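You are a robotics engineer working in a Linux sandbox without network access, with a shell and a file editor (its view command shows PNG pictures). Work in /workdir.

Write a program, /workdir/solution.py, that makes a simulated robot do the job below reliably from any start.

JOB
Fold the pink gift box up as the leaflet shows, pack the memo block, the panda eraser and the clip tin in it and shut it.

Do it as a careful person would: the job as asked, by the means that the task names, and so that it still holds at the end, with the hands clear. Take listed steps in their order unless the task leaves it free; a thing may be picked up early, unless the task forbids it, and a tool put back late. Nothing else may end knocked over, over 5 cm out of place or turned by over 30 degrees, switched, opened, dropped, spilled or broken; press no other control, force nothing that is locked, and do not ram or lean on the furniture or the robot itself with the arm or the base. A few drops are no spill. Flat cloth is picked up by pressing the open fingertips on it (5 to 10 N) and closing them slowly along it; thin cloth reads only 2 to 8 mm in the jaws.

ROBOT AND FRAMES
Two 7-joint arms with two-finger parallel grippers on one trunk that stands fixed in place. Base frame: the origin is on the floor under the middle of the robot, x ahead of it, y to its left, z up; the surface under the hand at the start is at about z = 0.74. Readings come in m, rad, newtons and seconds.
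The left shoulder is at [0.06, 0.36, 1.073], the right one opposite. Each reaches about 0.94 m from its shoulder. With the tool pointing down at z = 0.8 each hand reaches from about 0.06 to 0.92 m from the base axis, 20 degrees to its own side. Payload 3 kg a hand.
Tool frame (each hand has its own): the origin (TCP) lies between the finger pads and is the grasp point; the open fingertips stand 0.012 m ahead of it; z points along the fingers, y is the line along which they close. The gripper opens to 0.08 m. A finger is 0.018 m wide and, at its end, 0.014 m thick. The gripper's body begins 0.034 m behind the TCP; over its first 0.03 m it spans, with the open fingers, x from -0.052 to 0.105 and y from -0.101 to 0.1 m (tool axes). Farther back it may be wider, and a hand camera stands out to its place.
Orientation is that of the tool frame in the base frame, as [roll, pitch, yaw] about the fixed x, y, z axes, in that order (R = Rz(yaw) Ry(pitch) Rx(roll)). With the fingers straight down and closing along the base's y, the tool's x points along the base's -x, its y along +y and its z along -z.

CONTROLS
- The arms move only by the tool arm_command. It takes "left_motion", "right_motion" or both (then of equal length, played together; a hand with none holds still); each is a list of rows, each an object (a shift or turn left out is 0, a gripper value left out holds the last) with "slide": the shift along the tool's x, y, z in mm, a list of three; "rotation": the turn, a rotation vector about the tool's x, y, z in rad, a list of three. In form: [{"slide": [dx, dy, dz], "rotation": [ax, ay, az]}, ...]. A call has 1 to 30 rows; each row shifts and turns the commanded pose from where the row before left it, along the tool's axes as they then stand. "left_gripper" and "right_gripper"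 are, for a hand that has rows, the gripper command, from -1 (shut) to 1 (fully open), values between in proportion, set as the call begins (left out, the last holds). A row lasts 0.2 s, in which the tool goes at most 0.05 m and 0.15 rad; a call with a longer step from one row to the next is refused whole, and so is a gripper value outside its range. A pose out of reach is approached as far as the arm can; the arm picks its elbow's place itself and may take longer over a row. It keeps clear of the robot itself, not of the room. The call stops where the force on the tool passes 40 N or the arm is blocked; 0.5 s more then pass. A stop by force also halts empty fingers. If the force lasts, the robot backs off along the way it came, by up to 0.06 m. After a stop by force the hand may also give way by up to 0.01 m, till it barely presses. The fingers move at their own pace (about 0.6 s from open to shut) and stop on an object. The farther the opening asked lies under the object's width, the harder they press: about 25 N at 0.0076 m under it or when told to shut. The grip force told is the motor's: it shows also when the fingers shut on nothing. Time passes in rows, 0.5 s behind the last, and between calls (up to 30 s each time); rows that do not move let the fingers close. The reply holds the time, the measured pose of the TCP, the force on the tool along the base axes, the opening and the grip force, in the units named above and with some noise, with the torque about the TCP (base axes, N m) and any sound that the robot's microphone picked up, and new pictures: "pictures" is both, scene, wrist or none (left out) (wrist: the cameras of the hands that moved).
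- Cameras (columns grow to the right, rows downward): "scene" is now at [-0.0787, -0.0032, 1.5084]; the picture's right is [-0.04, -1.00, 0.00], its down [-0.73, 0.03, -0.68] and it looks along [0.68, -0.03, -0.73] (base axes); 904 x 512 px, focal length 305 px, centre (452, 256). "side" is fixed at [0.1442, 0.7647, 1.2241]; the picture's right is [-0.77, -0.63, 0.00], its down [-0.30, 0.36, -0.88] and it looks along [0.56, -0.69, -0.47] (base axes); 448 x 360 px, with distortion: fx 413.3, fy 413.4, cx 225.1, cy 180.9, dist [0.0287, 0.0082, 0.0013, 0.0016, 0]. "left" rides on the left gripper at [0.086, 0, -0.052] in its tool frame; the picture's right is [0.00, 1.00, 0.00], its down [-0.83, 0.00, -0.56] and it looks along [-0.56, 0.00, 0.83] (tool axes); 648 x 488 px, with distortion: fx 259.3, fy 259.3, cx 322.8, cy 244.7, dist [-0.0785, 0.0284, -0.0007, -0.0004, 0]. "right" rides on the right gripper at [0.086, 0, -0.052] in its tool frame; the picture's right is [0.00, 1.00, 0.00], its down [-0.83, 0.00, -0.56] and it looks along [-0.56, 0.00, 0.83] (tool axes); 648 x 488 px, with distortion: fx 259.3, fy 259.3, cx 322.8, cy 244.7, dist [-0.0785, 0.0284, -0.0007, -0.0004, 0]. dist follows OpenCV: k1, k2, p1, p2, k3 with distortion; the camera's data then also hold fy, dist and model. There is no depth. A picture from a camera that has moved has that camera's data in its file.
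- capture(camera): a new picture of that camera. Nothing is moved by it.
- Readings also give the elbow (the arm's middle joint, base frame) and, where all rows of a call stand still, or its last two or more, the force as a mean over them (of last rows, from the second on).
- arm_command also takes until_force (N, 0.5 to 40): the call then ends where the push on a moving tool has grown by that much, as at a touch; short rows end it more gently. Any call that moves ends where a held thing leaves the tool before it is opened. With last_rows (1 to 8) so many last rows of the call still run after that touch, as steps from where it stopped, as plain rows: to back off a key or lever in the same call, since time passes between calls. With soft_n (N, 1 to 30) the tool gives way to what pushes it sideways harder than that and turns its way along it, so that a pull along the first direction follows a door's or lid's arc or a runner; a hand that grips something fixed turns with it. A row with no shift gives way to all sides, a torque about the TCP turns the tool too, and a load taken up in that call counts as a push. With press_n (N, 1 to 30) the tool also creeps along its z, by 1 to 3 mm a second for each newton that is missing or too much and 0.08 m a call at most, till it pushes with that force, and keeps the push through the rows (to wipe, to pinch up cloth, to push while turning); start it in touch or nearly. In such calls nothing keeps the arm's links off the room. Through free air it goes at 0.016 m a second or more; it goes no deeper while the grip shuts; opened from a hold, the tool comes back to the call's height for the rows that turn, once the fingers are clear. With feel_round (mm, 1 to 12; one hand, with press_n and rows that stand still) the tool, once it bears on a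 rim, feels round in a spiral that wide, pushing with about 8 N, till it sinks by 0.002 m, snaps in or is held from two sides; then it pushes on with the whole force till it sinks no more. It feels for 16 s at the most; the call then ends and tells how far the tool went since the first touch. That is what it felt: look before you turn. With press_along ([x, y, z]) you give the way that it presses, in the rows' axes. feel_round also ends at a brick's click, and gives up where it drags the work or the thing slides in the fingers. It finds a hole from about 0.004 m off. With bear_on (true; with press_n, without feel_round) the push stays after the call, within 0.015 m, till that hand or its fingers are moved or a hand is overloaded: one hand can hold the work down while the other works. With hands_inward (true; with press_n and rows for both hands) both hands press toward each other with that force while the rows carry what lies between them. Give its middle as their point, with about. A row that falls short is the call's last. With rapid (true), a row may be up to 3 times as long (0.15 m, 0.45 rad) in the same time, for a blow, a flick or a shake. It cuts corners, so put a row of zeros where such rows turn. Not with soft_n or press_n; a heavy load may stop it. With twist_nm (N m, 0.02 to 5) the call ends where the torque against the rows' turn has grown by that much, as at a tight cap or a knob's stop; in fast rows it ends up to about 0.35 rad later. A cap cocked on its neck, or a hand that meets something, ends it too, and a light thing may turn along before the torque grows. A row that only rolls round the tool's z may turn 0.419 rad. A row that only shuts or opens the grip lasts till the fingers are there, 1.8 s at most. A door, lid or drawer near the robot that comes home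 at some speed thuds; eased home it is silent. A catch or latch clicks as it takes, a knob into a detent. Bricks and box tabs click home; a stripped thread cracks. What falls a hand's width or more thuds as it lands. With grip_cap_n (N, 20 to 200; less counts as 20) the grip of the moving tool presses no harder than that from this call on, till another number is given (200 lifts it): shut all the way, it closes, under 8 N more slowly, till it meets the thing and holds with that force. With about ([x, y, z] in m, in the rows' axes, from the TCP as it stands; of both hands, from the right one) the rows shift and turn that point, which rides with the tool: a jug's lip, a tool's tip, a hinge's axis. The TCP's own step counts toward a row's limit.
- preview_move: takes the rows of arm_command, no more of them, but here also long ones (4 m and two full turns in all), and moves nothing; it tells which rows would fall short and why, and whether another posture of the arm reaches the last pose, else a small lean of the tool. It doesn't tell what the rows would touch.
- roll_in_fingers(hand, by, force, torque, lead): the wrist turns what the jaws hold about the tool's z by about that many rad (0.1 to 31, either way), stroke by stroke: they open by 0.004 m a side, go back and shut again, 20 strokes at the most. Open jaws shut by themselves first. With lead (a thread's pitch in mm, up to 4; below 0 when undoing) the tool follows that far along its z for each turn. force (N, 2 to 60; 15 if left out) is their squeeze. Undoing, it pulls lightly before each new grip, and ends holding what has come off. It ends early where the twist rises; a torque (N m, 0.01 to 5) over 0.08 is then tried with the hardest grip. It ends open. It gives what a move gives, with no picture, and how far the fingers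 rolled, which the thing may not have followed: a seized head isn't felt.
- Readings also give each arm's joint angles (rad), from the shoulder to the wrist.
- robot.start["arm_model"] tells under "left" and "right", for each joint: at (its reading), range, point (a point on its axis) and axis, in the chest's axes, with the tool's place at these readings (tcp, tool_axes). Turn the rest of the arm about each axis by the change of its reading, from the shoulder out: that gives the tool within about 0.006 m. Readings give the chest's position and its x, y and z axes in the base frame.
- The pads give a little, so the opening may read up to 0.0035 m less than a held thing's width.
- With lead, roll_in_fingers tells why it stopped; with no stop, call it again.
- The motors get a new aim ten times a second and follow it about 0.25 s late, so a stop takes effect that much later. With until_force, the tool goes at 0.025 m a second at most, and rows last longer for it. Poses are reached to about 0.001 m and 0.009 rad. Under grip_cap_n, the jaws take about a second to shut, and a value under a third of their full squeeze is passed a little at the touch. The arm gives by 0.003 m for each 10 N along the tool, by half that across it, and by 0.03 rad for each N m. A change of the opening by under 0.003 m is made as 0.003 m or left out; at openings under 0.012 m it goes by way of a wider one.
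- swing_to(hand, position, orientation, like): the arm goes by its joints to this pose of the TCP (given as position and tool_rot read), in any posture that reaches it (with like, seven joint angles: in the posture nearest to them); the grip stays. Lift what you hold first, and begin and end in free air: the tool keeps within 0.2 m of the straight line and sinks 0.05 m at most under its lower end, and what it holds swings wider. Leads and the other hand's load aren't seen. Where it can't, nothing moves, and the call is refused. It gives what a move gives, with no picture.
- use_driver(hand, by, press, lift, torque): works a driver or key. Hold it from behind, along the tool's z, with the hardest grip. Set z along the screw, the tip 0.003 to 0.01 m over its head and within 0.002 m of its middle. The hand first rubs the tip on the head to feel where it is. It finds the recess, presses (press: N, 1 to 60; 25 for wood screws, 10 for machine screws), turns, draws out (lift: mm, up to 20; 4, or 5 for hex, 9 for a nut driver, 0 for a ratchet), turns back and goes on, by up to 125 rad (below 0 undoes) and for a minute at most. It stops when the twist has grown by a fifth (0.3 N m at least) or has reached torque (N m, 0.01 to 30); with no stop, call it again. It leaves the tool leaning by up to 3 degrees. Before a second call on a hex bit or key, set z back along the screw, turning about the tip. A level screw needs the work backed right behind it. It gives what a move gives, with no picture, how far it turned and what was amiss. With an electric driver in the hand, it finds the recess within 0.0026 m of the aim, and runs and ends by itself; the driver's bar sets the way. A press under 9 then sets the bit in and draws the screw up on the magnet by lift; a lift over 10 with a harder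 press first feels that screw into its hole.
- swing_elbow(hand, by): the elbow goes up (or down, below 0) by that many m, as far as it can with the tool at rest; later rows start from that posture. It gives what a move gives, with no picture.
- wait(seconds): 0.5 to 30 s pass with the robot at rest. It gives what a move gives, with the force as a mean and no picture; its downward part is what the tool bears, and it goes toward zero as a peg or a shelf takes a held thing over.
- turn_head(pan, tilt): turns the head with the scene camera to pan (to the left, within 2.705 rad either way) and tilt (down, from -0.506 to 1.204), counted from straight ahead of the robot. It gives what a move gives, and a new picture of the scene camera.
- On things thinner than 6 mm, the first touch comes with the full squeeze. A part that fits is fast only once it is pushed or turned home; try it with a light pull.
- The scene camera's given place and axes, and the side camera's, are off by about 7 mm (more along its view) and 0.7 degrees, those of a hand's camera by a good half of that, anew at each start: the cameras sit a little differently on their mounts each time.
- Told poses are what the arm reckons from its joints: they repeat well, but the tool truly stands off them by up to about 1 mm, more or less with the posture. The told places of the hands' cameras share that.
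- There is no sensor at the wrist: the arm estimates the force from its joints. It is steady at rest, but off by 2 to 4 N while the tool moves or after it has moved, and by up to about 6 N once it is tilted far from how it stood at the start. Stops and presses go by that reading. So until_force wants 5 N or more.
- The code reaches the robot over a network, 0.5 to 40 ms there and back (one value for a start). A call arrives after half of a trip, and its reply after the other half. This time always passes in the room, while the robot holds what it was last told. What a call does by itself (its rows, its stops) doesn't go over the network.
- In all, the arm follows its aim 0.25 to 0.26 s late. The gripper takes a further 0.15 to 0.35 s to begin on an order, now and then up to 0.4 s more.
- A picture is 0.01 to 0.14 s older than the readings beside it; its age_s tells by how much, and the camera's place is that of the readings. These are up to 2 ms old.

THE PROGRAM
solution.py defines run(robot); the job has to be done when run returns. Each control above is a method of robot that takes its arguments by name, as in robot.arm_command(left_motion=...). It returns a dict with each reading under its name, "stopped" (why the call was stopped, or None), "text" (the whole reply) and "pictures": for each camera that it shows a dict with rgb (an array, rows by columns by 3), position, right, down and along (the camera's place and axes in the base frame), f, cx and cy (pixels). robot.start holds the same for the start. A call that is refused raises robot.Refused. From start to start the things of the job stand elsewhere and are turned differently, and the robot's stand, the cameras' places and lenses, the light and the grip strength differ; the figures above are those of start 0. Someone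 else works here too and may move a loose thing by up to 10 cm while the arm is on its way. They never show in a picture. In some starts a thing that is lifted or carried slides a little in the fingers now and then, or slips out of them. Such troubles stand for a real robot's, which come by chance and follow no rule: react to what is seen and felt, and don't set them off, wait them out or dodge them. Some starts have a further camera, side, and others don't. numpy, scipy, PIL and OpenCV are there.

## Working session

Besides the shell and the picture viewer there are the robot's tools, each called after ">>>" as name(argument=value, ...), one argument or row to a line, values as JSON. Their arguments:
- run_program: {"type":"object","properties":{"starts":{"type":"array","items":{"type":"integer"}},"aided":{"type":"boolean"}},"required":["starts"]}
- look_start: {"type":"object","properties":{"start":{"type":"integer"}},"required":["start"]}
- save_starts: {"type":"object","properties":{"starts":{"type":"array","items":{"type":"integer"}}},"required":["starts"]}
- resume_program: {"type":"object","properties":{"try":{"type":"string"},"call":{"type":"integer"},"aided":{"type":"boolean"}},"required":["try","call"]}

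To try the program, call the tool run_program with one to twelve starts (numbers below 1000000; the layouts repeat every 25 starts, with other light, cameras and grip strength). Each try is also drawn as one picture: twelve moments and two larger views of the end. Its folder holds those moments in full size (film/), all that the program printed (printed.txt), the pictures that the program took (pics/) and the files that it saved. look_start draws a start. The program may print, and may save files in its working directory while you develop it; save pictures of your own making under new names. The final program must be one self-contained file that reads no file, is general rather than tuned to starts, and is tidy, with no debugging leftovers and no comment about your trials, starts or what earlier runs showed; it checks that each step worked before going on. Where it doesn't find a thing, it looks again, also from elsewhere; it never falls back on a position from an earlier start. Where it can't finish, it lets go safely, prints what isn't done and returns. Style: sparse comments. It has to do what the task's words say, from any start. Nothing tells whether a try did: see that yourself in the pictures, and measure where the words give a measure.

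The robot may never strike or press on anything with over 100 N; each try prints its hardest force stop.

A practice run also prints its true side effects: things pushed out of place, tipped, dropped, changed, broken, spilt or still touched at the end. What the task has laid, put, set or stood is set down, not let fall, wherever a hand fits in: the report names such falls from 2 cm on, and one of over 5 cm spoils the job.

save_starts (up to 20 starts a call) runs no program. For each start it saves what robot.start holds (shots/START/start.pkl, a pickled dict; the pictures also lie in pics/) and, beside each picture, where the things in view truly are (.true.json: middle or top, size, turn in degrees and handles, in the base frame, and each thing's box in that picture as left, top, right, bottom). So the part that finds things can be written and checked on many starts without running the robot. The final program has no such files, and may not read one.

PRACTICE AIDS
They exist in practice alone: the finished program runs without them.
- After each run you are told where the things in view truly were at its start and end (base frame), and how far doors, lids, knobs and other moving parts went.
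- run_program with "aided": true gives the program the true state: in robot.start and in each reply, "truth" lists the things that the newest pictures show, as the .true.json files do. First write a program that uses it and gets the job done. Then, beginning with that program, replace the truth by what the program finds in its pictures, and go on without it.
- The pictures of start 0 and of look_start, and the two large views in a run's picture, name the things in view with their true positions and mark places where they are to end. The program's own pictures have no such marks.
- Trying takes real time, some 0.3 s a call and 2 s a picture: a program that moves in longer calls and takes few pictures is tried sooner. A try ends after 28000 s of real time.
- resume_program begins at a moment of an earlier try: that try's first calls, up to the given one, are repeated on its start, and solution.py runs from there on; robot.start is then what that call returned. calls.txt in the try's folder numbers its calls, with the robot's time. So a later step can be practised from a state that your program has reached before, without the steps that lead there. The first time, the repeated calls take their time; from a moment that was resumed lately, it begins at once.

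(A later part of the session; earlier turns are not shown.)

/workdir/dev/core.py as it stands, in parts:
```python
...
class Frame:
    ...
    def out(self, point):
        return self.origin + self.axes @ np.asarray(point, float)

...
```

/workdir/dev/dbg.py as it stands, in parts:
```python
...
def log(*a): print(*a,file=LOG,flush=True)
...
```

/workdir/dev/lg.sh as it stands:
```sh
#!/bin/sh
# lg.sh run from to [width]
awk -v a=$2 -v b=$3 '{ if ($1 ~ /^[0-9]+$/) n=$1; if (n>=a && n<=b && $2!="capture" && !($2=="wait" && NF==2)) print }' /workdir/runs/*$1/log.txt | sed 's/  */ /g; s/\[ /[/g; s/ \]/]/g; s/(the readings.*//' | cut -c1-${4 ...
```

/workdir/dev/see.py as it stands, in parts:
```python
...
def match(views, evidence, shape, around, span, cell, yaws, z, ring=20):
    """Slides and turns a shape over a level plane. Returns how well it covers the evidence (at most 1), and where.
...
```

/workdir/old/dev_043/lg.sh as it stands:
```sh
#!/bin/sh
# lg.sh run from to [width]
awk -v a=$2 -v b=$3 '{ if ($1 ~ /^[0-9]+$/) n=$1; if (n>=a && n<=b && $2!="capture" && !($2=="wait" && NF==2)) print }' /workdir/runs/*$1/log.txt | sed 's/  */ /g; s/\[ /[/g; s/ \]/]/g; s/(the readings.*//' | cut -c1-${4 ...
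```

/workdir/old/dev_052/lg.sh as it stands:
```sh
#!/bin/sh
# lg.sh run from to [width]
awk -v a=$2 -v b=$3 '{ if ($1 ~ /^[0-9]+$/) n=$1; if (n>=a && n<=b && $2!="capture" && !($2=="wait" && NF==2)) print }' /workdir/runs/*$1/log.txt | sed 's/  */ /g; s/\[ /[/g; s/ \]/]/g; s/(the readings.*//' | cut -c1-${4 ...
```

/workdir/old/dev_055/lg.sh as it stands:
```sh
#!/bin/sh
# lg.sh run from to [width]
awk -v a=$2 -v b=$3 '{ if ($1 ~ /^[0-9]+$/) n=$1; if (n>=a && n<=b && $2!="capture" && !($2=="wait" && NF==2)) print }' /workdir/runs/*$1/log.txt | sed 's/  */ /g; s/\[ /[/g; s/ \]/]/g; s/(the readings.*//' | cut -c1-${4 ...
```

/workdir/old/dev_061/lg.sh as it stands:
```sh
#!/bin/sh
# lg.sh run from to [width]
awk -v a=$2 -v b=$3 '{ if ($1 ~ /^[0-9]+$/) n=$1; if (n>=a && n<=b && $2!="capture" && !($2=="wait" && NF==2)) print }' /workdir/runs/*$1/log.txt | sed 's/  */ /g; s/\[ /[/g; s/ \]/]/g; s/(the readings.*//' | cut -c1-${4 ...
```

>>> run_program(
  starts=[75,77,82],
  aided=true,
)

```text
start 75: the program ran to its end; ended at 753 s after 439 calls; force stops 1, the hardest at 40 N; side effects: gift lid is still touched; picture: runs/063_start75/film.png
truly, at the start (base frame, m): pink gift box middle [0.591, 0.111, 0.741], turned -13.0 degrees; memo block middle [0.663, -0.159, 0.753], turned 112.0 degrees; pink gift box inside top [0.591, 0.113, 0.743], turned -13.0 degrees; panda eraser middle [0.587, -0.185, 0.752], turned 103.0 degrees; clip tin middle [0.746, -0.131, 0.753], turned 109.0 degrees; pink gift box left back ear middle [0.501, 0.239, 0.741], turned to 0.0 degrees (shut 90.0, open 0.0); pink gift box left lid wing middle [0.533, 0.339, 0.741], turned to 0.0 degrees (shut 90.0, open 0.0); pink gift box back wall middle [0.614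, 0.215, 0.741], turned to -0.0 degrees (shut 90.0, open 0.0); pink gift box lid middle [0.636, 0.313, 0.741], turned to 0.0 degrees (shut 90.0, open 0.0); pink gift box left side middle [0.478, 0.136, 0.741], turned to 0.0 degrees (shut 90.0, open 0.0); pink gift box lid flap middle [0.657, 0.407, 0.741], turned to 0.0 degrees (shut 90.0, open 0.0); pink gift box right lid wing middle [0.74, 0.293, 0.741], turned to 0.0 degrees (shut 90.0, open 0.0); pink gift box right back ear middle [0.727, 0.189, 0.741], turned to 0.0 degrees (shut 90.0, open 0.0); blue present tray middle [0.67, -0.157, 0.746], turned 19.0 degrees; pink gift box right side middle [0.704, 0.086, 0.741], turned to 0.0 degrees (shut 90.0, open 0.0); pink gift box left front ear middle [0.454, 0.031, 0.741], turned to -0.0 degrees (shut 90.0, open 0.0)
truly, at the end (base frame, m): pink gift box middle [0.553, 0.179, 0.742], turned 0.0 degrees; memo block middle [0.663, -0.159, 0.753], turned 112.0 degrees; pink gift box inside top [0.553, 0.181, 0.743], turned 0.0 degrees; panda eraser middle [0.587, -0.185, 0.752], turned 103.0 degrees; clip tin middle [0.746, -0.131, 0.753], turned 109.0 degrees; pink gift box lid middle [0.552, 0.387, 0.741], turned to 0.2 degrees (shut 90.0, open 0.0); pink gift box back wall middle [0.553, 0.286, 0.742], turned to -0.3 degrees (shut 90.0, open 0.0); pink gift box right lid wing middle [0.658, 0.39, 0.742], turned to 0.3 degrees (shut 90.0, open 0.0); pink gift box lid flap middle [0.552, 0.483, 0.742], turned to 0.3 degrees (shut 90.0, open 0.0); pink gift box left lid wing middle [0.446, 0.389, 0.742], turned to 0.3 degrees (shut 90.0, open 0.0); pink gift box right back ear middle [0.619, 0.258, 0.768], turned to 90.7 degrees (shut 90.0, open 0.0); pink gift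 box left back ear middle [0.487, 0.257, 0.768], turned to 90.4 degrees (shut 90.0, open 0.0); pink gift box right side middle [0.647, 0.18, 0.766], turned to 85.3 degrees (shut 90.0, open 0.0); pink gift box left side middle [0.46, 0.179, 0.766], turned to 85.4 degrees (shut 90.0, open 0.0); pink gift box right front ear middle [0.618, 0.102, 0.768], turned to 90.0 degrees (shut 90.0, open 0.0); pink gift box left front ear middle [0.489, 0.1, 0.768], turned to 88.6 degrees (shut 90.0, open 0.0)
truly, parts that move: pink gift box left back ear turns from 90 (shut) to 0 (open) degrees: 0 at the start, -25.9 to 156.2 on the way, 90.4 at the end; pink gift box left lid wing turns from 90 (shut) to 0 (open) degrees: 0 at the start, 0 to 0.4 on the way, 0.3 at the end; pink gift box back wall turns from 90 (shut) to 0 (open) degrees: -0 at the start, -1.4 to 6.4 on the way, -0.3 at the end; pink gift box lid turns from 90 (shut) to 0 (open) degrees: 0 at the start, -0.3 to 7.2 on the way, 0.2 at the end; pink gift box left side turns from 90 (shut) to 0 (open) degrees: 0 at the start, -0.4 to 147.2 on the way, 85.4 at the end; pink gift box lid flap turns from 90 (shut) to 0 (open) degrees: 0 at the start, 0 to 0.3 on the way, 0.3 at the end; pink gift box right lid wing turns from 90 (shut) to 0 (open) degrees: 0 at the start, 0 to 0.3 on the way, 0.3 at the end; pink gift box right back ear turns from 90 (shut) to 0 (open) degrees: 0 at the start, -22.9 to 156.7 on the way, 90.7 at the end
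HARD at call 235
RETREAT Stuck('stopped in row 4 (right hand): the force on the tool passed its limit at 40 N (the  call 236
FAILED in roll_front the tabs aren't in their slots call 439

start 77: the program ran to its end; ended at 1008 s after 519 calls; force stops 0; side effects: none; picture: runs/063_start77/film.png
truly, at the start (base frame, m): pink gift box middle [0.626, 0.138, 0.741], turned -12.0 degrees; memo block middle [0.777, -0.133, 0.753], turned 109.0 degrees; pink gift box inside top [0.626, 0.139, 0.743], turned -12.0 degrees; panda eraser middle [0.7, -0.155, 0.752], turned 100.0 degrees; clip tin middle [0.862, -0.109, 0.753], turned 106.0 degrees; pink gift box left side middle [0.512, 0.163, 0.741], turned to 0.0 degrees (shut 90.0, open 0.0); pink gift box left back ear middle [0.535, 0.266, 0.741], turned to 0.0 degrees (shut 90.0, open 0.0); pink gift box left front ear middle [0.489, 0.058, 0.741], turned to -0.0 degrees (shut 90.0, open 0.0); pink gift box back wall middle [0.648, 0.242, 0.741], turned to -0.0 degrees (shut 90.0, open 0.0); pink gift box front wall middle [0.603, 0.034, 0.741], turned to -0.0 degrees (shut 90.0, open 0.0); pink gift box left lid wing middle [0.567, 0.366, 0.741], turned to 0.0 degrees (shut 90.0, open 0.0); pink gift box wall top middle [0.597, 0.007, 0.741], turned to -0.0 degrees (shut 90.0, open 0.0); pink gift box inner wall middle [0.591, -0.02, 0.741], turned to 0.0 degrees (shut 90.0, open 0.0); pink gift box lid middle [0.67, 0.34, 0.741], turned to 0.0 degrees (shut 90.0, open 0.0); pink gift box right side middle [0.739, 0.113, 0.741], turned to 0.0 degrees (shut 90.0, open 0.0); pink gift box right back ear middle [0.761, 0.216, 0.741], turned to 0.0 degrees (shut 90.0, open 0.0)
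truly, at the end (base frame, m): pink gift box middle [0.559, 0.094, 0.741], turned 1.0 degrees; memo block middle [0.594, 0.109, 0.752], turned 91.0 degrees; pink gift box inside top [0.559, 0.096, 0.743], turned 1.0 degrees; panda eraser middle [0.56, 0.059, 0.751], turned -178.0 degrees; clip tin middle [0.52, 0.11, 0.752], turned 96.0 degrees; pink gift box wall top middle [0.56, 0.015, 0.791], turned to 80.7 degrees (shut 90.0, open 0.0); pink gift box front wall middle [0.56, 0.012, 0.766], turned to 89.5 degrees (shut 90.0, open 0.0); pink gift box inner wall middle [0.56, 0.019, 0.767], turned to 98.5 degrees (shut 90.0, open 0.0); pink gift box lid flap middle [0.56, 0.024, 0.765], turned to 85.3 degrees (shut 90.0, open 0.0); pink gift box left front ear middle [0.498, 0.015, 0.766], turned to 89.6 degrees (shut 90.0, open 0.0); pink gift box right front ear middle [0.623, 0.016, 0.766], turned to 89.6 degrees (shut 90.0, open 0.0); pink gift box lid middle [0.559, 0.101, 0.788], turned to 94.3 degrees (shut 90.0, open 0.0); pink gift box left lid wing middle [0.472, 0.097, 0.769], turned to 88.7 degrees (shut 90.0, open 0.0); pink gift box left side middle [0.467, 0.093, 0.766], turned to 89.5 degrees (shut 90.0, open 0.0); pink gift box left back ear middle [0.494, 0.171, 0.766], turned to 89.8 degrees (shut 90.0, open 0.0); pink gift box back wall middle [0.558, 0.176, 0.766], turned to 87.6 degrees (shut 90.0, open 0.0)
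truly, parts that move: pink gift box left side turns from 90 (shut) to 0 (open) degrees: 0 at the start, 0 to 146.6 on the way, 89.5 at the end; pink gift box left back ear turns from 90 (shut) to 0 (open) degrees: 0 at the start, -24.1 to 157.4 on the way, 89.8 at the end; pink gift box left front ear turns from 90 (shut) to 0 (open) degrees: -0 at the start, -23.8 to 157.6 on the way, 89.6 at the end; pink gift box back wall turns from 90 (shut) to 0 (open) degrees: -0 at the start, -9.7 to 90.5 on the way, 87.6 at the end; pink gift box front wall turns from 90 (shut) to 0 (open) degrees: -0 at the start, -1.2 to 91.2 on the way, 89.5 at the end; pink gift box left lid wing turns from 90 (shut) to 0 (open) degrees: 0 at the start, 0 to 152.4 on the way, 88.7 at the end; pink gift box wall top turns from 90 (shut) to 0 (open) degrees: -0 at the start, -0.4 to 98.4 on the way, 80.7 at the end; pink gift box inner wall turns from 90 (shut) to 0 (open) degrees: 0 at the start, 0 to 109.4 on the way, 98.5 at the end
all done t=1008

start 82: the program ran to its end; ended at 1189 s after 652 calls; force stops 2, the hardest at 40 N; side effects: none; picture: runs/063_start82/film.png
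truly, at the start (base frame, m): pink gift box middle [0.514, 0.095, 0.741], turned -2.0 degrees; memo block middle [0.516, -0.215, 0.753], turned -65.0 degrees; pink gift box inside top [0.514, 0.097, 0.743], turned -2.0 degrees; panda eraser middle [0.59, -0.186, 0.752], turned -74.0 degrees; clip tin middle [0.434, -0.248, 0.753], turned -68.0 degrees; pink gift box right side middle [0.63, 0.092, 0.741], turned to 0.0 degrees (shut 90.0, open 0.0); pink gift box right back ear middle [0.633, 0.197, 0.741], turned to 0.0 degrees (shut 90.0, open 0.0); pink gift box back wall middle [0.517, 0.201, 0.741], turned to -0.0 degrees (shut 90.0, open 0.0); pink gift box right front ear middle [0.627, -0.016, 0.741], turned to -0.0 degrees (shut 90.0, open 0.0); gift box leaflet middle [0.872, 0.171, 0.873], turned -96.0 degrees; pink gift box right lid wing middle [0.626, 0.302, 0.741], turned to 0.0 degrees (shut 90.0, open 0.0); pink gift box front wall middle [0.511, -0.011, 0.741], turned to -0.0 degrees (shut 90.0, open 0.0); blue present tray middle [0.509, -0.218, 0.746], turned -158.0 degrees; pink gift box wall top middle [0.51, -0.039, 0.741], turned to -0.0 degrees (shut 90.0, open 0.0); pink gift box lid middle [0.52, 0.302, 0.741], turned to 0.0 degrees (shut 90.0, open 0.0); pink gift box inner wall middle [0.509, -0.066, 0.741], turned to -0.0 degrees (shut 90.0, open 0.0)
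truly, at the end (base frame, m): pink gift box middle [0.557, 0.073, 0.741], turned -1.0 degrees; memo block middle [0.593, 0.089, 0.752], turned -91.0 degrees; pink gift box inside top [0.557, 0.075, 0.743], turned -1.0 degrees; panda eraser middle [0.556, 0.038, 0.751], turned 0.0 degrees; clip tin middle [0.521, 0.091, 0.752], turned -88.0 degrees; pink gift box wall top middle [0.556, -0.005, 0.791], turned to 82.2 degrees (shut 90.0, open 0.0); pink gift box front wall middle [0.556, -0.008, 0.766], turned to 89.5 degrees (shut 90.0, open 0.0); pink gift box inner wall middle [0.556, -0.002, 0.767], turned to 97.8 degrees (shut 90.0, open 0.0); pink gift box lid flap middle [0.556, 0.003, 0.765], turned to 84.3 degrees (shut 90.0, open 0.0); pink gift box right front ear middle [0.618, -0.006, 0.766], turned to 89.6 degrees (shut 90.0, open 0.0); pink gift box left front ear middle [0.494, -0.004, 0.766], turned to 89.6 degrees (shut 90.0, open 0.0); blue present tray middle [0.508, -0.218, 0.746], turned -158.0 degrees; pink gift box lid middle [0.558, 0.081, 0.788], turned to 94.4 degrees (shut 90.0, open 0.0); pink gift box left lid wing middle [0.47, 0.08, 0.769], turned to 89.6 degrees (shut 90.0, open 0.0); pink gift box left side middle [0.466, 0.075, 0.766], turned to 89.6 degrees (shut 90.0, open 0.0); pink gift box left back ear middle [0.495, 0.153, 0.766], turned to 89.7 degrees (shut 90.0, open 0.0)
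truly, parts that move: pink gift box right side turns from 90 (shut) to 0 (open) degrees: 0 at the start, 0 to 146.2 on the way, 89.6 at the end; pink gift box right back ear turns from 90 (shut) to 0 (open) degrees: 0 at the start, -22.8 to 157.1 on the way, 89.7 at the end; pink gift box back wall turns from 90 (shut) to 0 (open) degrees: -0 at the start, -9.8 to 90.5 on the way, 87.5 at the end; pink gift box right front ear turns from 90 (shut) to 0 (open) degrees: -0 at the start, -22.5 to 156.6 on the way, 89.6 at the end; pink gift box right lid wing turns from 90 (shut) to 0 (open) degrees: 0 at the start, 0 to 151.4 on the way, 87.9 at the end; pink gift box front wall turns from 90 (shut) to 0 (open) degrees: -0 at the start, -2.7 to 90.8 on the way, 89.5 at the end; pink gift box wall top turns from 90 (shut) to 0 (open) degrees: -0 at the start, -0.3 to 98.2 on the way, 82.2 at the end; pink gift box lid turns from 90 (shut) to 0 (open) degrees: 0 at the start, -2.2 to 94.4 on the way, 94.4 at the end
HARD at call 116
RETREAT Stuck('stopped in row 10 (left hand): the force on the tool passed its limit at 40 N (the  call 116
HARD at call 128
RETREAT Stuck('stopped in row 6 (left hand): the force on the tool passed its limit at 40 N (the r call 128
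all done t=1188
```

```bash
cd /workdir; grep -E "STAGE" runs/063_start75/log.txt; sh dev/lg.sh 063_start75 214 330 170 | sed 's/doubt \[[^]]*\]//'
```

```text
STAGE prepare () call 0 t=0
STAGE fold_sides () call 38 t=55
STAGE fold_ears (1,) call 138 t=240
STAGE fold_ears (-1,) call 170 t=310
STAGE raise_front () call 192 t=364
STAGE roll_front () call 231 t=449
214 r [-0.7 -204.8 67.2] F [0 1 1] w0 |o23 [2 1 1] -0 iw=0 wt=-0 fw=16 
215 r [-0.7 -120. 200.5] F [0 0 0] w80 |o23 [2 1 1] -0 
216 l [-0.6 45.1 31.2] e[-0.6 -0.6 15.6] F [1 0 0] w0 |o1 [2 1 1] -0 
217 l [10.3 190.5 72.9] F [-1 0 -1] w80 |o1 [2 1 1] -0 
218 l [10.5 189.9 23.3] F [0 1 2] w80 |o1 [2 1 1] -0 
219 l [10.4 190.5 15.2] e[0.4 0.5 6.5] F [1 0 1] w80 |o1 [2 1 2] -0 TOUCH
220 l [10.5 190.4 15.] F [-3 0 14] w80 |o1 [2 1 2] -0 
221 r [-0.2 -120. 200.2] F [0 1 0] w80 |o14 [2 1 2] -0 
FIT v25 right good 156 0.93 at [556.5 182.9] 0.1  err [-0.1 0.4] -0.0 front=22(None)
224 r [0. -203.1 35.5] F [0 0 0] w0 |o15 [0 0 2] -0 
225 r [0.7 -156.4 86.6] e[0.7 -1.4 2.] F [-2 -6 5] w0 |o15 [0 1 1] -0 iw=12 wt=13 fw=40 
226 r [0.3 -89.9 107.3] F [-3 -2 0] w0 |o16 [0 1 2] -0 iw=6 wt=7 fw=88 
228 r [0. -116.8 106.] F [-1 0 1] w0 |o15 [0 1 3] -0 1 iw=4 wt=4 fw=74 bw=1 
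229 r [-0.2 -119.3 201.3] F [-1 1 0] w80 |o15 [1 0 2] -0 bw=-0 iw=1 wt=1 fw=46 
FIT v26 right good 154 0.93 at [556.7 183.9] 0.2  err [-0.9 0.5] -0.0 front=48(46.1) top=-1(0.8)
DONE raise_front edge 456.0 goal [552. 180.] tray -47.21931478167288
STAGE roll_front () call 231 t=449
232 r [-0.4 -214.2 71.6] e[-0.4 0.3 1.9] F [0 1 1] w45 |o15 [1 -1 2] -0 
233 r [-0.4 -117. 94.6] e[-0.4 -0.8 1.6] F [1 0 1] w45 |o15 [1 -1 2] -0 fw=56 
234 r [-0.1 -79.9 78.8] e[-0.1 -2.3 12.3] F [-5 -5 22] w44 |o17 [1 -1 1] -0 wt=-0 fw=82 
HARD at call 235
235 r [1. -79.6 74.3] e[1. -5.6 29.6] F [0 -2 4] w45 |o3 [1 10 2] -0 iw=2 wt=2 fw=70 stopped in row 4 (right hand): the force on the tool passed its limit at 40 N 
236 r [0.8 -79.9 74.5] F [0 0 0] w53 |o3 [1 10 2] -0 
RETREAT Stuck('stopped in row 4 (right hand): the force on the tool passed its limit at 40 N (the call 236
237 r [0.6 -79.8 149.3] F [0 1 -1] w53 |o3 [1 13 27] -0 14 l=7 wt=2 bw=6 fw=57 
238 l [9.7 188.9 39.2] e[1.5 0.7 24.2] F [1 1 -2] w80 |o1 [1 41 2] -0 bw=-0 l=0 iw=1 wt=1 fw=47 
239 l [10.1 189.2 150.1] F [0 0 -3] w80 |o1 [1 41 2] -0 ls=86 
240 r [0.7 -79.6 149.1] F [0 0 1] w53 |o4 [1 41 2] -0 
241 l [10.4 189.2 150.] F [0 -1 -3] w80 |o1 [1 41 2] -0 
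242 r [-0.1 -99.9 298.7] F [-1 0 -1] w80 |o3 [1 41 2] -0 
FIT v27 right good 182 0.71 at [557.3 224.9] -0.2  err [-1. -0.3] -0.3 front=12(None) top=71(1.1) inner=32(1.2)
245 r [0.2 -99.5 298.4] e[0.2 0.5 -1.6] F [-1 0 0] w80 |o2 [1 0 2] 0 
246 l [10.6 190.7 72.9] F [2 1 -1] w80 |o1 [1 0 2] 0 
247 l [10.3 190.6 22.9] F [1 1 1] w80 |o1 [1 0 2] 0 
248 l [10.6 190.5 15.4] e[0.6 0.5 6.7] F [1 0 1] w80 |o1 [2 0 2] 0 TOUCH
249 l [10.6 190.5 15.2] F [-4 -1 13] w80 |o1 [2 0 2] 0 lbe=91 
250 r [-0.1 -99.9 298.8] F [-1 0 -1] w80 |o17 [2 0 1] 0 
FIT v28 right good 164 0.59 at [557.6 225.6] -0.2  err [-1.1 0.4] -0.3 
253 r [-0.8 -131.6 68.6] F [1 1 1] w45 |o16 [1 -1 2] 0 iw=-0 wt=-1 fw=25 
254 r [3.9 -89.3 62.1] e[3.9 -10. 4.1] ea2 F [-1 -23 10] w45 |o19 [4 16 2] 0 fw=27 lfe=89 
255 r [2.3 -80. 46.3] e[2.3 -4. 1.6] F [3 -10 6] w45 |o19 [5 19 2] 0 fw=2 wt=17 iw=25 
256 r [-0.5 -73.7 41.8] F [1 -1 0] w40 |o17 [5 17 2] 0 fw=18 wt=0 iw=6 
257 r [-1.1 -68.5 38.3] F [0 -1 -1] w35 |o15 [5 17 2] 0 
258 r [-1.5 -66.1 28.8] F [-1 0 0] w31 |o15 [5 17 2] 0 
259 r [-0.9 -65.1 23.3] e[-0.9 1.7 -0.4] F [0 0 1] w31 |o15 [5 17 2] 0 fw=14 
260 r [-0.8 -65.9 17.3] F [1 -1 3] w31 |o15 [5 17 2] 0 fw=4 
261 r [-0.8 -72.3 17.1] F [0 1 1] w0 |o15 [5 17 2] 0 fw=5 
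262 r [-0.8 -72.2 17.4] F [0 1 1] w0/3N |o15 [5 17 2] 0 fw=6 
263 r [-1.2 -74. 19.1] F [0 1 2] w0 |o15 [5 17 2] 0 fw=8 rbe=91 
265 r [-1.3 -75.9 19.9] e[-1.3 1.7 -1.] F [-2 2 1] w0/3N |o15 [5 17 2] 0 fw=6 
267 r [-1.2 -78.3 19.8] e[-1.2 1.8 -1.1] F [-1 2 2] w0 |o15 [5 17 2] 0 fw=4 
269 r [-1.5 -77.1 17.4] F [-1 0 2] w0/2N |o15 [5 17 2] 0 fw=5 
271 r [-2.1 -74.9 18.4] e[-2.1 1.1 -1.3] F [0 0 1] w31 |o15 [5 17 2] 0 fw=4 
273 r [-1. -72.4 16.1] e[-1. 0.6 -1.6] F [1 -1 1] w13 |o15 [5 17 2] 0 fw=1 
274 r [-1.2 -72.1 16.4] F [1 -1 2] w0 |o15 [5 17 2] 0 fw=3 
275 r [-1.2 -73.4 18.9] e[-1.2 1.7 -1.5] F [-1 0 0] w0 |o15 [5 17 2] 0 fw=6 
277 r [-1.3 -76.4 19.8] F [-2 0 2] w0 |o15 [5 17 2] 0 fw=6 
279 r [-1.7 -78.8 19.9] e[-1.7 1.3 -1.] F [-1 2 1] w0 |o15 [5 17 2] 0 fw=3 
281 r [-1.3 -81.2 19.6] F [-2 1 2] w0 |o16 [5 17 2] 0 fw=1 
283 r [-1.5 -77.1 17.5] F [-1 0 3] w0 |o15 [5 17 2] 0 fw=5 
285 r [-1.1 -75. 18.] e[-1.1 1. -1.7] F [0 0 2] w31 |o15 [5 17 2] 0 fw=4 
287 r [-1.4 -71.8 16.2] e[-1.4 1.2 -1.5] F [0 0 2] w0 |o15 [5 17 2] 0 fw=3 
288 r [-1.4 -71.8 16.2] e[-1.4 1.2 -1.5] F [0 0 2] w0 |o15 [5 17 2] 0 
289 r [-1.3 -73.3 19.5] e[-1.3 1.8 -0.9] F [-1 1 1] w0 |o15 [5 17 2] 0 fw=8 
291 r [-1.3 -76.2 19.9] F [-1 0 1] w0 |o15 [5 17 2] 0 fw=6 
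293 r [-1.5 -79. 19.5] F [-2 0 1] w0 |o16 [5 17 2] 0 fw=2 
295 r [-1.2 -80.5 19.9] e[-1.2 2. -0.8] F [-1 4 2] w0 |o15 [5 17 2] 0 
296 wait fw=1
297 r [-1.3 -83.3 19.6] e[-1.3 1.6 -0.5] F [2 3 3] w0 |o15 [5 17 2] 0 fw=0 
299 r [-1.4 -76.6 17.3] e[-1.4 1.6 -1.4] F [1 -1 0] w0 |o16 [5 16 2] 0 fw=4 
301 r [-1.4 -74.8 18.2] e[-1.4 1.2 -1.5] F [0 0 0] w31 |o16 [5 16 2] 0 fw=4 
303 r [-1.1 -74.3 18.2] e[-1.1 1.7 -1.5] F [0 1 0] w39 |o16 [5 16 2] 0 
304 r [-1. -75.4 108.2] e[-1. 0.6 -1.8] F [-1 1 -1] w39 |o16 [5 16 2] 0 fw=13 
305 r [-0.2 -100.3 297.7] e[-0.2 -0.3 -2.3] F [0 1 0] w80 |o16 [5 16 2] 0 rfe=90 
FIT v29 right good 158 0.71 at [562.5 242.9] 0.4  err [-0.2 0.6] -0.1 front=91(None) top=28(None) inner=28(None)
308 r [-0.6 -219.4 197.9] e[-0.6 0.6 -2.1] F [-1 0 0] w80 |o16 [1 -1 2] -0 
309 l [7. 172.2 32.2] e[-0.2 -0.2 17.] F [0 2 -2] w80 |o1 [1 -1 2] 1 
310 l [92.1 0. 71.5] F [1 0 -2] w36 |o1 [1 -1 2] 1 
311 l [91.7 0.8 35.3] F [1 1 3] w36 |o1 [1 -1 2] 1 
312 l [91.7 0.5 36.2] F [2 1 0] w3/22N |o1 [0 -1 2] 1 rs=90 
313 l [92. 0.7 36.2] F [0 1 0] w3/22N |o1 [0 -1 2] 0 
314 l [92. 0.8 36.2] F [0 1 0] w36 |o1 [0 -1 2] 0 rs=86 
315 l [0.9 70.4 200.5] F [1 0 0] w80 |o1 [0 -1 2] 0 
FIT v30 left good 166 0.65 at [552.7 179.5] 0.3  err [0.3 0.3] -0.0 
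318 r [0.4 -99.4 298.1] e[0.4 0.6 -1.9] F [0 1 0] w80 |o2 [-1 -1 2] -0 
319 l [10.3 190.4 74.3] e[0.3 0.4 1.6] F [1 1 0] w80 |o0 [-1 -1 2] -0 
320 l [10.1 189.7 23.1] F [0 1 -1] w80 |o1 [-1 -1 2] -0 
321 l [10.5 189.4 15.5] e[0.5 -0.6 6.8] F [3 1 2] w80 |o1 [-1 -1 2] -0 TOUCH
322 l [10.5 189.4 15.3] F [-2 1 14] w80 |o1 [-1 -1 2] -0 
323 r [0.2 -99.7 298.3] e[0.2 0.3 -1.7] F [-1 0 0] w80 |o14 [-1 -1 2] -0 
FIT v31 right good 171 0.73 at [552. 179.4] 0.2  err [-0.4 0.1] -0.1 
326 r [-0.7 -95.4 69.2] e[-0.7 1. -1.8] F [1 1 1] w45 |o16 [1 0 1] -0 
327 r [-0.3 -78. 67.2] e[-0.3 1.1 -1.6] F [0 2 -2] w45 |o15 [1 0 1] -0 
328 r [-1. -71.6 43.1] e[-1. 1.3 -1.6] F [0 1 1] w45 |o15 [1 0 2] -0 fw=6 
329 r [-0.4 -70. 41.3] e[-0.4 0.7 -1.5] F [0 1 -1] w40 |o15 [1 0 2] -0 fw=13 
330 r [-0.3 -67. 38.] e[-0.3 1.1 -1.6] F [-1 1 0] w35 |o15 [1 0 2] -0 
```

```bash
cd /workdir; for r in 063_start77 063_start82 060_start72 060_start63 060_start65 060_start67 057_start51 057_start53 057_start54 057_start55 057_start56 057_start58 059_start59 059_start61 059_start64; do n=$(grep "STAGE roll_front" runs/$r/log.txt | awk '{print $5}'); echo "== $r $(grep -B2 'STAGE roll_front' runs/$r/log.txt | head -1 | grep -o 'err.*')"; sh dev/lg.sh $r $((n+2)) $((n+4)) 130; done; ls runs/063_start75/film
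```

```text
== 063_start77 err [0.  0.3] 0.1 front=48(45.8) top=-2(0.8)
197 r [-0.1 -117.1 93.2] F [1 -3 0] w44 |o16 [0 -1 3] -0 1 iw=3 wt=4 fw=88 bw=1 
198 r [-0.2 -79. 68.3] e[-0.2 -1.3 1.8] F [0 -5 4] w44 |o15 [0 -1 1] -0 wt=43 iw=13 fw=91 lfe=101 rfe=100 bw=-0 
199 r [-0.2 -74. 47.4] e[-0.2 0. 2.7] F [1 0 6] w45 |o15 [0 -1 1] -0 wt=82 fw=89 lfe=96 rfe=96 ls=88 
== 063_start82 err [-0.   0.3] -0.1 front=48(46.5) top=-1(1.0)
311 r [0.8 -116.8 93.9] F [-2 -4 -1] w45 |o15 [0 -1 3] 0 1 iw=3 wt=4 fw=88 bw=1 
312 r [0.7 -79.1 68.4] e[0.7 -1.4 1.8] F [-2 -4 4] w45 |o15 [0 -1 1] 0 wt=43 iw=13 fw=91 rfe=95 lfe=96 bw=-0 
313 r [1. -74.2 47.1] e[1. -0.2 2.4] F [-1 -1 6] w45 |o15 [0 -1 1] 0 wt=82 fw=90 rfe=97 rs=88 
== 060_start72 err [0.  0.2] -0.3 front=48(45.6) top=-1(0.9)
239 r [-0.2 -116.4 94.5] F [0 -2 2] w45 |o16 [0 0 4] 0 2 iw=3 wt=4 fw=88 bw=2 
240 r [-0.6 -78.6 68.6] e[-0.6 -1. 2.] F [-1 -6 4] w44 |o16 [0 0 2] 0 wt=42 iw=13 fw=91 lfe=104 rfe=103 bw=-0 
241 r [-0.7 -72.6 48.7] e[-0.7 1.3 4.] F [2 0 6] w46 |o16 [0 0 1] 0 wt=77 fw=90 lfe=98 rfe=98 ls=87 
== 060_start63 err [-0.8 -0.5] -0.1 front=47(45.6) top=-1(1.0)
205 r [0.6 -115.9 93.6] F [2 1 0] w45 |o15 [0 1 3] 0 1 iw=3 wt=4 fw=88 bw=1 
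206 r [1.1 -78.7 69.5] e[1.1 -1. 3.] F [1 0 4] w45 |o14 [0 1 1] 0 wt=41 iw=13 fw=91 lfe=97 rfe=96 bw=-0 
207 r [1.4 -73.3 48.3] e[1.4 0.7 3.6] F [-2 2 3] w46 |o14 [0 1 1] 0 wt=80 fw=89 lfe=95 rs=87 
== 060_start65 err [-0.8  0.9] 0.0 front=47(46.0) top=-1(0.8)
341 r [0.6 -116.7 93.8] F [-2 0 0] w44 |o16 [1 0 4] -0 1 iw=3 wt=4 fw=88 bw=1 
342 r [0.7 -79.6 68.1] e[0.7 -1.9 1.6] F [-3 -1 3] w44 |o16 [1 0 1] -0 wt=43 iw=13 fw=91 rfe=102 lfe=101 bw=-0 
343 r [0.5 -74. 47.5] e[0.5 0. 2.8] F [-1 2 5] w45 |o16 [1 0 1] -0 wt=80 fw=90 rfe=97 lfe=97 rs=88 
== 060_start67 err [-0.5  0.3] 0.1 front=47(45.3) top=-1(0.8)
312 r [-0.1 -117.2 93.] F [-2 -2 0] w45 |o16 [1 -1 4] -0 1 iw=3 wt=4 fw=88 bw=1 
313 r [0.5 -79.9 68.1] e[0.5 -2.2 1.6] F [-1 -3 3] w45 |o14 [1 -1 1] -0 wt=42 iw=13 fw=91 rfe=99 lfe=100 bw=-0 
314 r [0.3 -73.9 47.6] e[0.3 0.1 2.9] F [1 0 6] w46/2N |o15 [1 -1 1] -0 wt=80 fw=90 rfe=96 lfe=96 rs=88 
== 057_start51 err [-0.6 -0.2] -0.0 front=48(45.1) top=-2(0.7)
192 r [-0.1 -117.1 93.6] F [-4 -3 0] w45 |o15 [0 0 3] 0 1 iw=3 wt=4 fw=88 bw=1 
193 r [-0.1 -78.6 68.8] e[-0.1 -1. 2.2] F [-2 -5 4] w45 |o15 [0 0 1] 0 wt=44 iw=13 fw=91 bw=-0 
194 r [-0.2 -73.5 47.5] e[-0.2 0.4 2.8] F [-2 -2 5] w45 |o16 [0 0 1] 0 wt=81 iw=12 lfe=96 rfe=94 ls=88 
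== 057_start53 err [-0.9 -0.5] 0.1 front=48(45.6) top=-2(0.8)
204 r [-0.1 -115.7 92.6] F [-2 -3 0] w45 |o14 [1 0 3] 0 1 iw=3 wt=4 fw=88 bw=1 
205 r [-0.2 -78.4 67.6] F [-3 -4 3] w45 |o15 [1 0 1] 0 wt=45 iw=13 fw=91 lfe=94 rfe=95 bw=-0 
206 r [-0.1 -72.9 47.] e[-0.1 1. 2.3] F [-3 0 7] w46 |o15 [1 0 1] 0 wt=82 fw=90 lfe=96 rfe=94 ls=88 
== 057_start54 err [-0.3  0.6] -0.1 front=47(45.7) top=-2(0.9)
287 r [0.2 -117. 94.3] F [-1 0 4] w45 |o15 [0 -1 3] 0 1 iw=3 wt=4 fw=88 bw=1 
288 r [0.2 -79.3 69.3] e[0.2 -1.6 2.7] F [-3 -2 7] w45 |o15 [0 -1 1] 0 wt=42 iw=13 fw=91 lfe=97 rfe=98 bw=-0 
289 r [0.2 -74. 48.4] e[0.2 -0. 3.7] F [-2 1 9] w45 |o15 [0 -1 1] 0 wt=80 fw=89 lfe=96 rfe=95 ls=88 
== 057_start55 err [-0.5  0.6] -0.2 front=48(46.5) top=-0(0.9)
200 r [0.1 -214.6 69.3] F [0 -1 0] w45 |o15 [1 -1 2] 0 
201 r [0.4 -115.5 92.9] F [0 -2 0] w45 |o15 [1 -1 3] 0 1 iw=3 wt=4 fw=89 bw=1 
202 r [0.5 -78.8 67.5] F [-3 -3 4] w45 |o14 [1 -1 1] 0 wt=46 iw=12 fw=91 lfe=95 rfe=97 bw=-0 
== 057_start56 err [0.2 0.4] 0.1 front=48(46.0) top=-2(0.8)
192 r [0.8 -115.6 95.5] e[0.8 0.1 2.5] F [0 1 -1] w45 |o15 [0 -1 3] -0 1 iw=3 wt=4 fw=88 bw=1 
193 r [1.1 -78.3 70.1] e[1.1 -0.5 3.4] F [-1 -4 1] w45 |o15 [0 -1 1] -0 wt=42 iw=13 fw=91 rfe=93 lfe=93 bw=-0 
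194 r [0.7 -72.9 49.7] e[0.7 1.1 5.] F [0 0 3] w46 |o15 [0 -1 1] -0 wt=78 fw=90 rfe=94 lfe=94 rs=88 
== 057_start58 err [1.  0.7] -0.3 front=48(46.3) top=-1(0.8)
192 r [-0.6 -115.9 93.] F [1 -2 0] w45 |o16 [-1 -1 4] -0 1 iw=3 wt=4 fw=88 bw=1 
193 r [-0.3 -78.2 66.8] F [0 -5 4] w45 |o16 [-1 -1 1] -0 wt=47 iw=12 fw=91 lfe=95 rfe=95 bw=-0 
194 r [-0.3 -72.4 47.] e[-0.3 1.6 2.3] F [-1 0 8] w45 |o16 [-1 -1 1] -0 wt=82 lfe=96 ls=88 rs=88 
== 059_start59 err [-0.6  0.7] -0.1 front=48(46.2) top=-2(0.9)
276 r [0.7 -114.8 94.6] e[0.7 1.1 1.6] F [2 -2 -1] w45 |o14 [0 -1 4] -0 2 iw=3 wt=4 fw=89 bw=2 
277 r [1. -77.9 69.2] e[1. -0.2 2.6] F [0 -5 2] w44 |o17 [1 -1 2] 1 wt=44 iw=13 fw=91 lfe=96 rfe=97 bw=0 
278 r [0.8 -72.2 49.2] e[0.8 1.8 4.5] F [2 0 5] w46 |o14 [1 -1 1] 1 wt=77 rfe=94 ls=87 
== 059_start61 err [-1.5  1.3] -0.2 front=48(46.4) top=-1(1.0)
226 r [-0. -117. 93.8] F [-1 1 2] w45 |o15 [1 -1 3] 0 1 iw=3 wt=4 fw=88 bw=1 
227 r [0.2 -79.3 68.3] e[0.2 -1.6 1.7] F [2 -1 4] w44 |o15 [1 -1 1] 0 wt=44 iw=13 fw=91 lfe=93 rfe=94 bw=-0 
228 r [0.1 -74.3 47.4] e[0.1 -0.3 2.7] F [1 3 6] w45 |o15 [1 -1 1] 0 wt=82 fw=88 lfe=94 rfe=93 ls=88 
== 059_start64 err [-0.5 -0.1] 0.2 front=48(45.2) top=-2(0.8)
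336 r [0.4 -117.5 93.5] F [1 -1 1] w45 |o15 [0 0 3] -0 1 iw=3 wt=4 fw=87 bw=1 
337 r [0.7 -79.1 68.5] e[0.7 -1.4 1.9] F [1 -3 3] w44 |o14 [0 0 1] -0 wt=43 iw=13 fw=91 lfe=93 rfe=94 bw=-0 
338 r [1. -73.7 47.6] e[1. 0.3 2.9] F [0 -1 6] w45 |o15 [0 0 1] -0 wt=82 iw=12 fw=89 rfe=94 lfe=95 rs=88 
00_0s.png
01_39s.png
02_62s.png
03_95s.png
04_135s.png
05_190s.png
06_240s.png
07_333s.png
08_465s.png
09_604s.png
10_672s.png
11_753s.png
```

```bash
cd /workdir; sh dev/lg.sh 063_start82 72 140 150 | sed 's/doubt \[[^]]*\]//' | grep -v -E "^(117|118|119|120|121|129|130|131|132|133) "; grep "DONE prepare" runs/063_start82/log.txt
```

```text
FIT v13 left good 170 0.87 at [491.9 177.7] -1.7  err [0.4 -0.9] -0.4 
73 l [0.5 68.8 200.3] F [0 2 1] w80 |o2 [0 1 1] 1 
74 r [10.7 -66.9 119.9] F [0 -2 0] w80 |o1 [0 1 1] 1 
75 r [10.7 -66.6 73.] F [0 0 0] w80 |o1 [0 1 1] 1 
76 r [10.7 -65.8 23.1] F [0 -1 0] w80 |o2 [0 1 1] 1 
77 r [10.6 -65.6 17.4] e[0.6 0.4 8.7] F [-1 -1 0] w80 |o2 [0 1 1] 1 TOUCH
78 r [11. -65.1 16.9] F [-7 -5 24] w80 |o2 [0 1 1] 1 
79 l [0. 69. 200.9] F [-1 1 -1] w80 |o26 [0 1 1] 1 
FIT v14 left good 146 0.75 at [492.6 178.5] -1.7  err [0.6 -0.8] -0.3 
82 l [159.8 54.8 26.9] F [1 1 -1] w0 |o25 [-1 1 1] 1 
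83 l [159.6 55.1 16.] e[-1.4 0.1 -1.7] F [1 0 -1] w0 |o26 [-1 1 1] 1 
84 l [160. 54.6 13.3] e[-1. -0.4 5.6] F [2 1 -2] w0 |o25 [-1 2 1] 1 TOUCH
85 l [160.4 55. 13.8] F [1 2 -2] w0 |o25 [-1 2 1] 1 
86 l [160.5 55.3 13.7] F [1 2 -2] w0 |o25 [-1 2 1] 1 
87 l [153.1 56.6 13.9] e[7.1 1.6 0.1] F [2 3 -1] w0 |o26 [-1 2 1] 1 rs=2 TOUCH
88 l [150.9 54.9 13.1] e[2.8 -0.1 0.5] F [10 1 -2] w0 |o25 [-2 1 1] 1 
89 l [150.8 55. 13.5] e[3.5 0. 0.5] F [10 3 -2] w0 |o26 [-2 1 1] 2 
90 l [148.1 54.8 26.4] e[2.8 -0.2 -1.] F [9 4 -2] w0 |o26 [-2 1 2] 2 1 fw=1 rs=16 bw=-1 
91 l [141.6 55.2 40.1] e[2.3 0.2 -0.1] F [7 3 -1] w0 |o25 [-2 1 1] 2 rs=36 bw=-0 
92 l [132. 54.8 51.] e[2.2 -0.2 0.2] F [5 4 0] w0 |o25 [-2 1 1] 2 rs=53 
94 l [161.4 53.1 38.] e[-0.6 -1.9 -0.6] F [0 1 0] w0 |o26 [-2 1 1] 2 rs=25 
95 l [-0.2 68.1 200.4] e[-0.2 -1.9 0.4] F [0 2 0] w80 |o25 [-2 1 1] 1 
96 r [9.4 -66.8 30.3] e[-0.8 -0.9 13.4] F [-1 0 0] w80 |o2 [-2 1 2] 1 
97 r [10.2 -159.9 120.5] F [0 -2 0] w80 |o1 [-2 1 2] 1 
98 r [10.4 -160.1 72.] F [0 0 0] w80 |o1 [-2 1 2] 1 
99 r [11.2 -159.2 22.] F [-1 -1 1] w80 |o1 [-2 1 2] 1 
100 r [11.2 -159.7 16.] e[1.2 0.3 7.3] F [-1 0 2] w80 |o1 [-2 1 2] 1 fw=-0 TOUCH
101 r [11.4 -159.5 15.5] F [-5 -6 24] w80 |o1 [-2 1 2] 1 
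102 l [-0.3 68.1 199.5] e[-0.3 -1.9 -0.5] F [-1 0 0] w80 |o25 [-2 1 2] 1 
FIT v15 left good 164 0.86 at [492.2 179.3] -0.8  err [1.3 -0.9] -0.2 far=17(25.4) near=6(5.6)
105 l [-0.4 68.6 199.9] F [0 2 -2] w80 |o25 [-1 1 2] -0 
FIT v16 left good 168 0.88 at [492.3 179.4] -0.8  err [1.4 -0.8] -0.2 far=17(25.4) near=7(5.6)
108 r [8.2 -160.5 30.] e[-1.1 0.1 14.5] F [-1 0 1] w80 |o2 [-1 1 2] -0 
109 r [-25.5 -261. 220.7] F [-1 -1 0] w80 |o2 [-1 1 2] -0 
110 l [-0.1 68.5 199.6] F [-1 2 0] w80 |o1 [-1 1 2] -0 
FIT v17 left good 169 0.89 at [492. 179.2] -0.8  err [1.3 -0.7] -0.1 
113 l [-1. 27.7 73.] e[-1. -2.3 0.3] F [-2 -1 -1] w80 |o2 [-1 1 2] -0 
114 l [-1.2 28.7 22.2] F [0 1 0] w80 |o2 [-1 1 2] -0 
115 l [-0.9 28.8 16.2] e[-0.9 -1.2 7.5] F [-2 1 0] w80 |o2 [-1 1 1] -0 TOUCH
HARD at call 116
116 l [34.1 28.5 15.8] e[-30.4 -1.9 -0.4] F [-2 1 1] w80 |o2 [24 -1 1] 1 lfe=1 stopped in row 10 (left hand): the force on the tool passed its limit a
RETREAT Stuck('stopped in row 10 (left hand): the force on the tool passed its limit at 40 N (the call 116
122 l [0.4 70.2 200.] F [0 -3 -1] w80 |o2 [-6 -1 1] 1 
FIT v18 left good 158 0.84 at [516.7 177.8] -0.2  err [0.8 -0.5] -0.2 
125 l [-0.2 30.2 72.7] F [-1 2 -1] w80 |o1 [-1 0 1] 0 
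126 l [0.3 30. 22.3] F [1 0 0] w80 |o1 [-1 0 1] 0 
127 l [0.5 30. 15.9] e[0.5 0. 7.2] F [0 2 0] w80 |o0 [-1 0 1] 0 TOUCH
HARD at call 128
128 l [6.1 29.6 15.6] e[-33.1 -3.1 -0.3] F [-3 0 -1] w80 |o1 [3 0 1] 0 stopped in row 6 (left hand): the force on the tool passed its limit at 40 N 
RETREAT Stuck('stopped in row 6 (left hand): the force on the tool passed its limit at 40 N (the r call 128
134 l [-0.2 70. 200.5] F [0 2 -1] w80 |o2 [-1 1 1] 0 
FIT v19 left good 165 0.85 at [521. 177.1] -0.2  err [1.1 -0.6] -0.2 
137 l [-0.8 29.3 73.1] F [-1 1 -1] w80 |o1 [-1 1 1] 0 
138 l [0. 29.6 23.3] F [-2 1 1] w80 |o1 [-1 1 1] 0 
139 l [-0.5 29.1 15.9] e[-0.5 -0.9 7.2] F [-1 2 -1] w80 |o1 [-1 1 1] 0 TOUCH
140 l [33.5 32.9 15.6] F [-7 1 10] w80 |o1 [19 3 1] 0 
DONE prepare edge 358.0 goal [552. 180.] tray -109.60550122155234
```

```bash
cd /workdir; python3 - <<'E'
import re,glob
for f in sorted(glob.glob('runs/05[5-9]*/log.txt')+glob.glob('runs/06*/log.txt')):
    L=[re.sub(r'\s+',' ',l).replace('[ ','[') for l in open(f)]
    at=None; out=[]
    for i,l in enumerate(L):
        m=re.search(r'FIT.* at \[([\d.]+) ([-\d.]+) ?\]',l)
        if m: at=m.groups()
        m=re.match(r'(\d+) l \[(\S+) (\S+) ([\d.]+) ?\].*w80.*TOUCH',l)
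        if m and 24<float(m[3])<36 and abs(float(m[2]))<5:
            n=L[i+1] if not L[i+1].startswith('HARD') else L[i+2]
            k=re.match(r'(\d+) l \[(\S+) (\S+) (\S+) ?\].*F (\[[^]]*\])',n)
            if k: out.append('%s@x%.0f d(%.0f,%.0f)%s%s'%(k[1],float(at[0]),float(k[2]),float(k[3])-30,k[5],' HARD' if 'limit' in n else ''))
    print(f.split('/')[1],' | '.join(out))
E
```

```text
055_start0 33@x590 d(-66,62)[2 -4 12]
055_start10 33@x652 d(36,127)[-3 -5 15] | 41@x613 d(-8,-15)[1 0 12] | 49@x611 d(-4,-14)[1 0 12] | 57@x611 d(-5,-11)[0 1 13] | 65@x611 d(-5,-8)[3 0 11]
055_start12 36@x720 d(-123,-15)[5 1 10] | 44@x625 d(-18,-2)[7 0 13]
055_start19 33@x636 d(-32,18)[3 -4 10]
055_start20 
055_start3 36@x646 d(-125,-58)[5 3 13] | 44@x582 d(-23,-7)[5 0 11]
055_start4 33@x549 d(-33,105)[-2 -2 10] | 41@x578 d(5,-10)[-1 3 12] | 49@x580 d(3,-6)[1 8 11] | 57@x582 d(1,-4)[-3 6 13] | 65@x584 d(1,-4)[-1 6 10]
055_start7 33@x514 d(47,95)[-1 -2 14]
057_start51 33@x642 d(-44,-6)[4 1 12]
057_start53 36@x645 d(-132,-68)[3 3 10] | 44@x578 d(-20,-6)[1 0 12]
057_start54 33@x549 d(-28,106)[2 -4 12] | 41@x581 d(3,-8)[-1 2 11] | 49@x584 d(3,-8)[-1 3 10] | 57@x586 d(1,-6)[-2 2 12]
057_start55 33@x594 d(37,135)[-1 -6 13] | 41@x560 d(0,10)[-1 -1 13]
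057_start56 33@x614 d(-68,100)[2 -5 12]
057_start58 33@x678 d(-112,139)[2 -5 11]
059_start59 33@x706 d(-113,-8)[6 1 12] | 41@x622 d(-20,2)[4 0 12]
059_start61 33@x496 d(-2,128)[-3 -6 12]
059_start64 33@x647 d(-60,39)[3 -5 12]
059_start65 
060_start63 33@x655 d(-92,31)[5 -5 12] | 41@x580 d(-21,-3)[4 -1 12]
060_start65 33@x572 d(44,220)[-2 -2 10] | 68@x592 d(-63,15)[5 -1 14] | 116@x542 d(8,-0)[-1 0 -1] HARD | 128@x547 d(19,-0)[-1 1 0] HARD | 140@x558 d(37,-0)[-5 0 12] | 200@x588 d(-59,-3)[4 0 10]
060_start67 33@x602 d(10,72)[-2 -2 12] | 88@x601 d(-70,4)[2 -2 7] | 136@x548 d(48,-2)[-3 -2 9] | 171@x583 d(-54,0)[2 0 10]
060_start72 33@x589 d(44,62)[-3 -3 12] | 41@x598 d(-1,-14)[-1 2 11] | 76@x603 d(-72,-6)[4 0 9]
062_start72 
063_start75 34@x591 d(-66,64)[4 -3 12]
063_start77 33@x626 d(-98,46)[4 -1 9]
063_start82 33@x515 d(37,93)[1 -4 10] | 68@x552 d(-73,1)[2 1 11] | 116@x492 d(34,-2)[-2 1 1] HARD | 128@x517 d(6,-0)[-3 0 -1] HARD | 140@x521 d(34,3)[-7 1 10] | 175@x546 d(-66,-1)[6 2 10]
```

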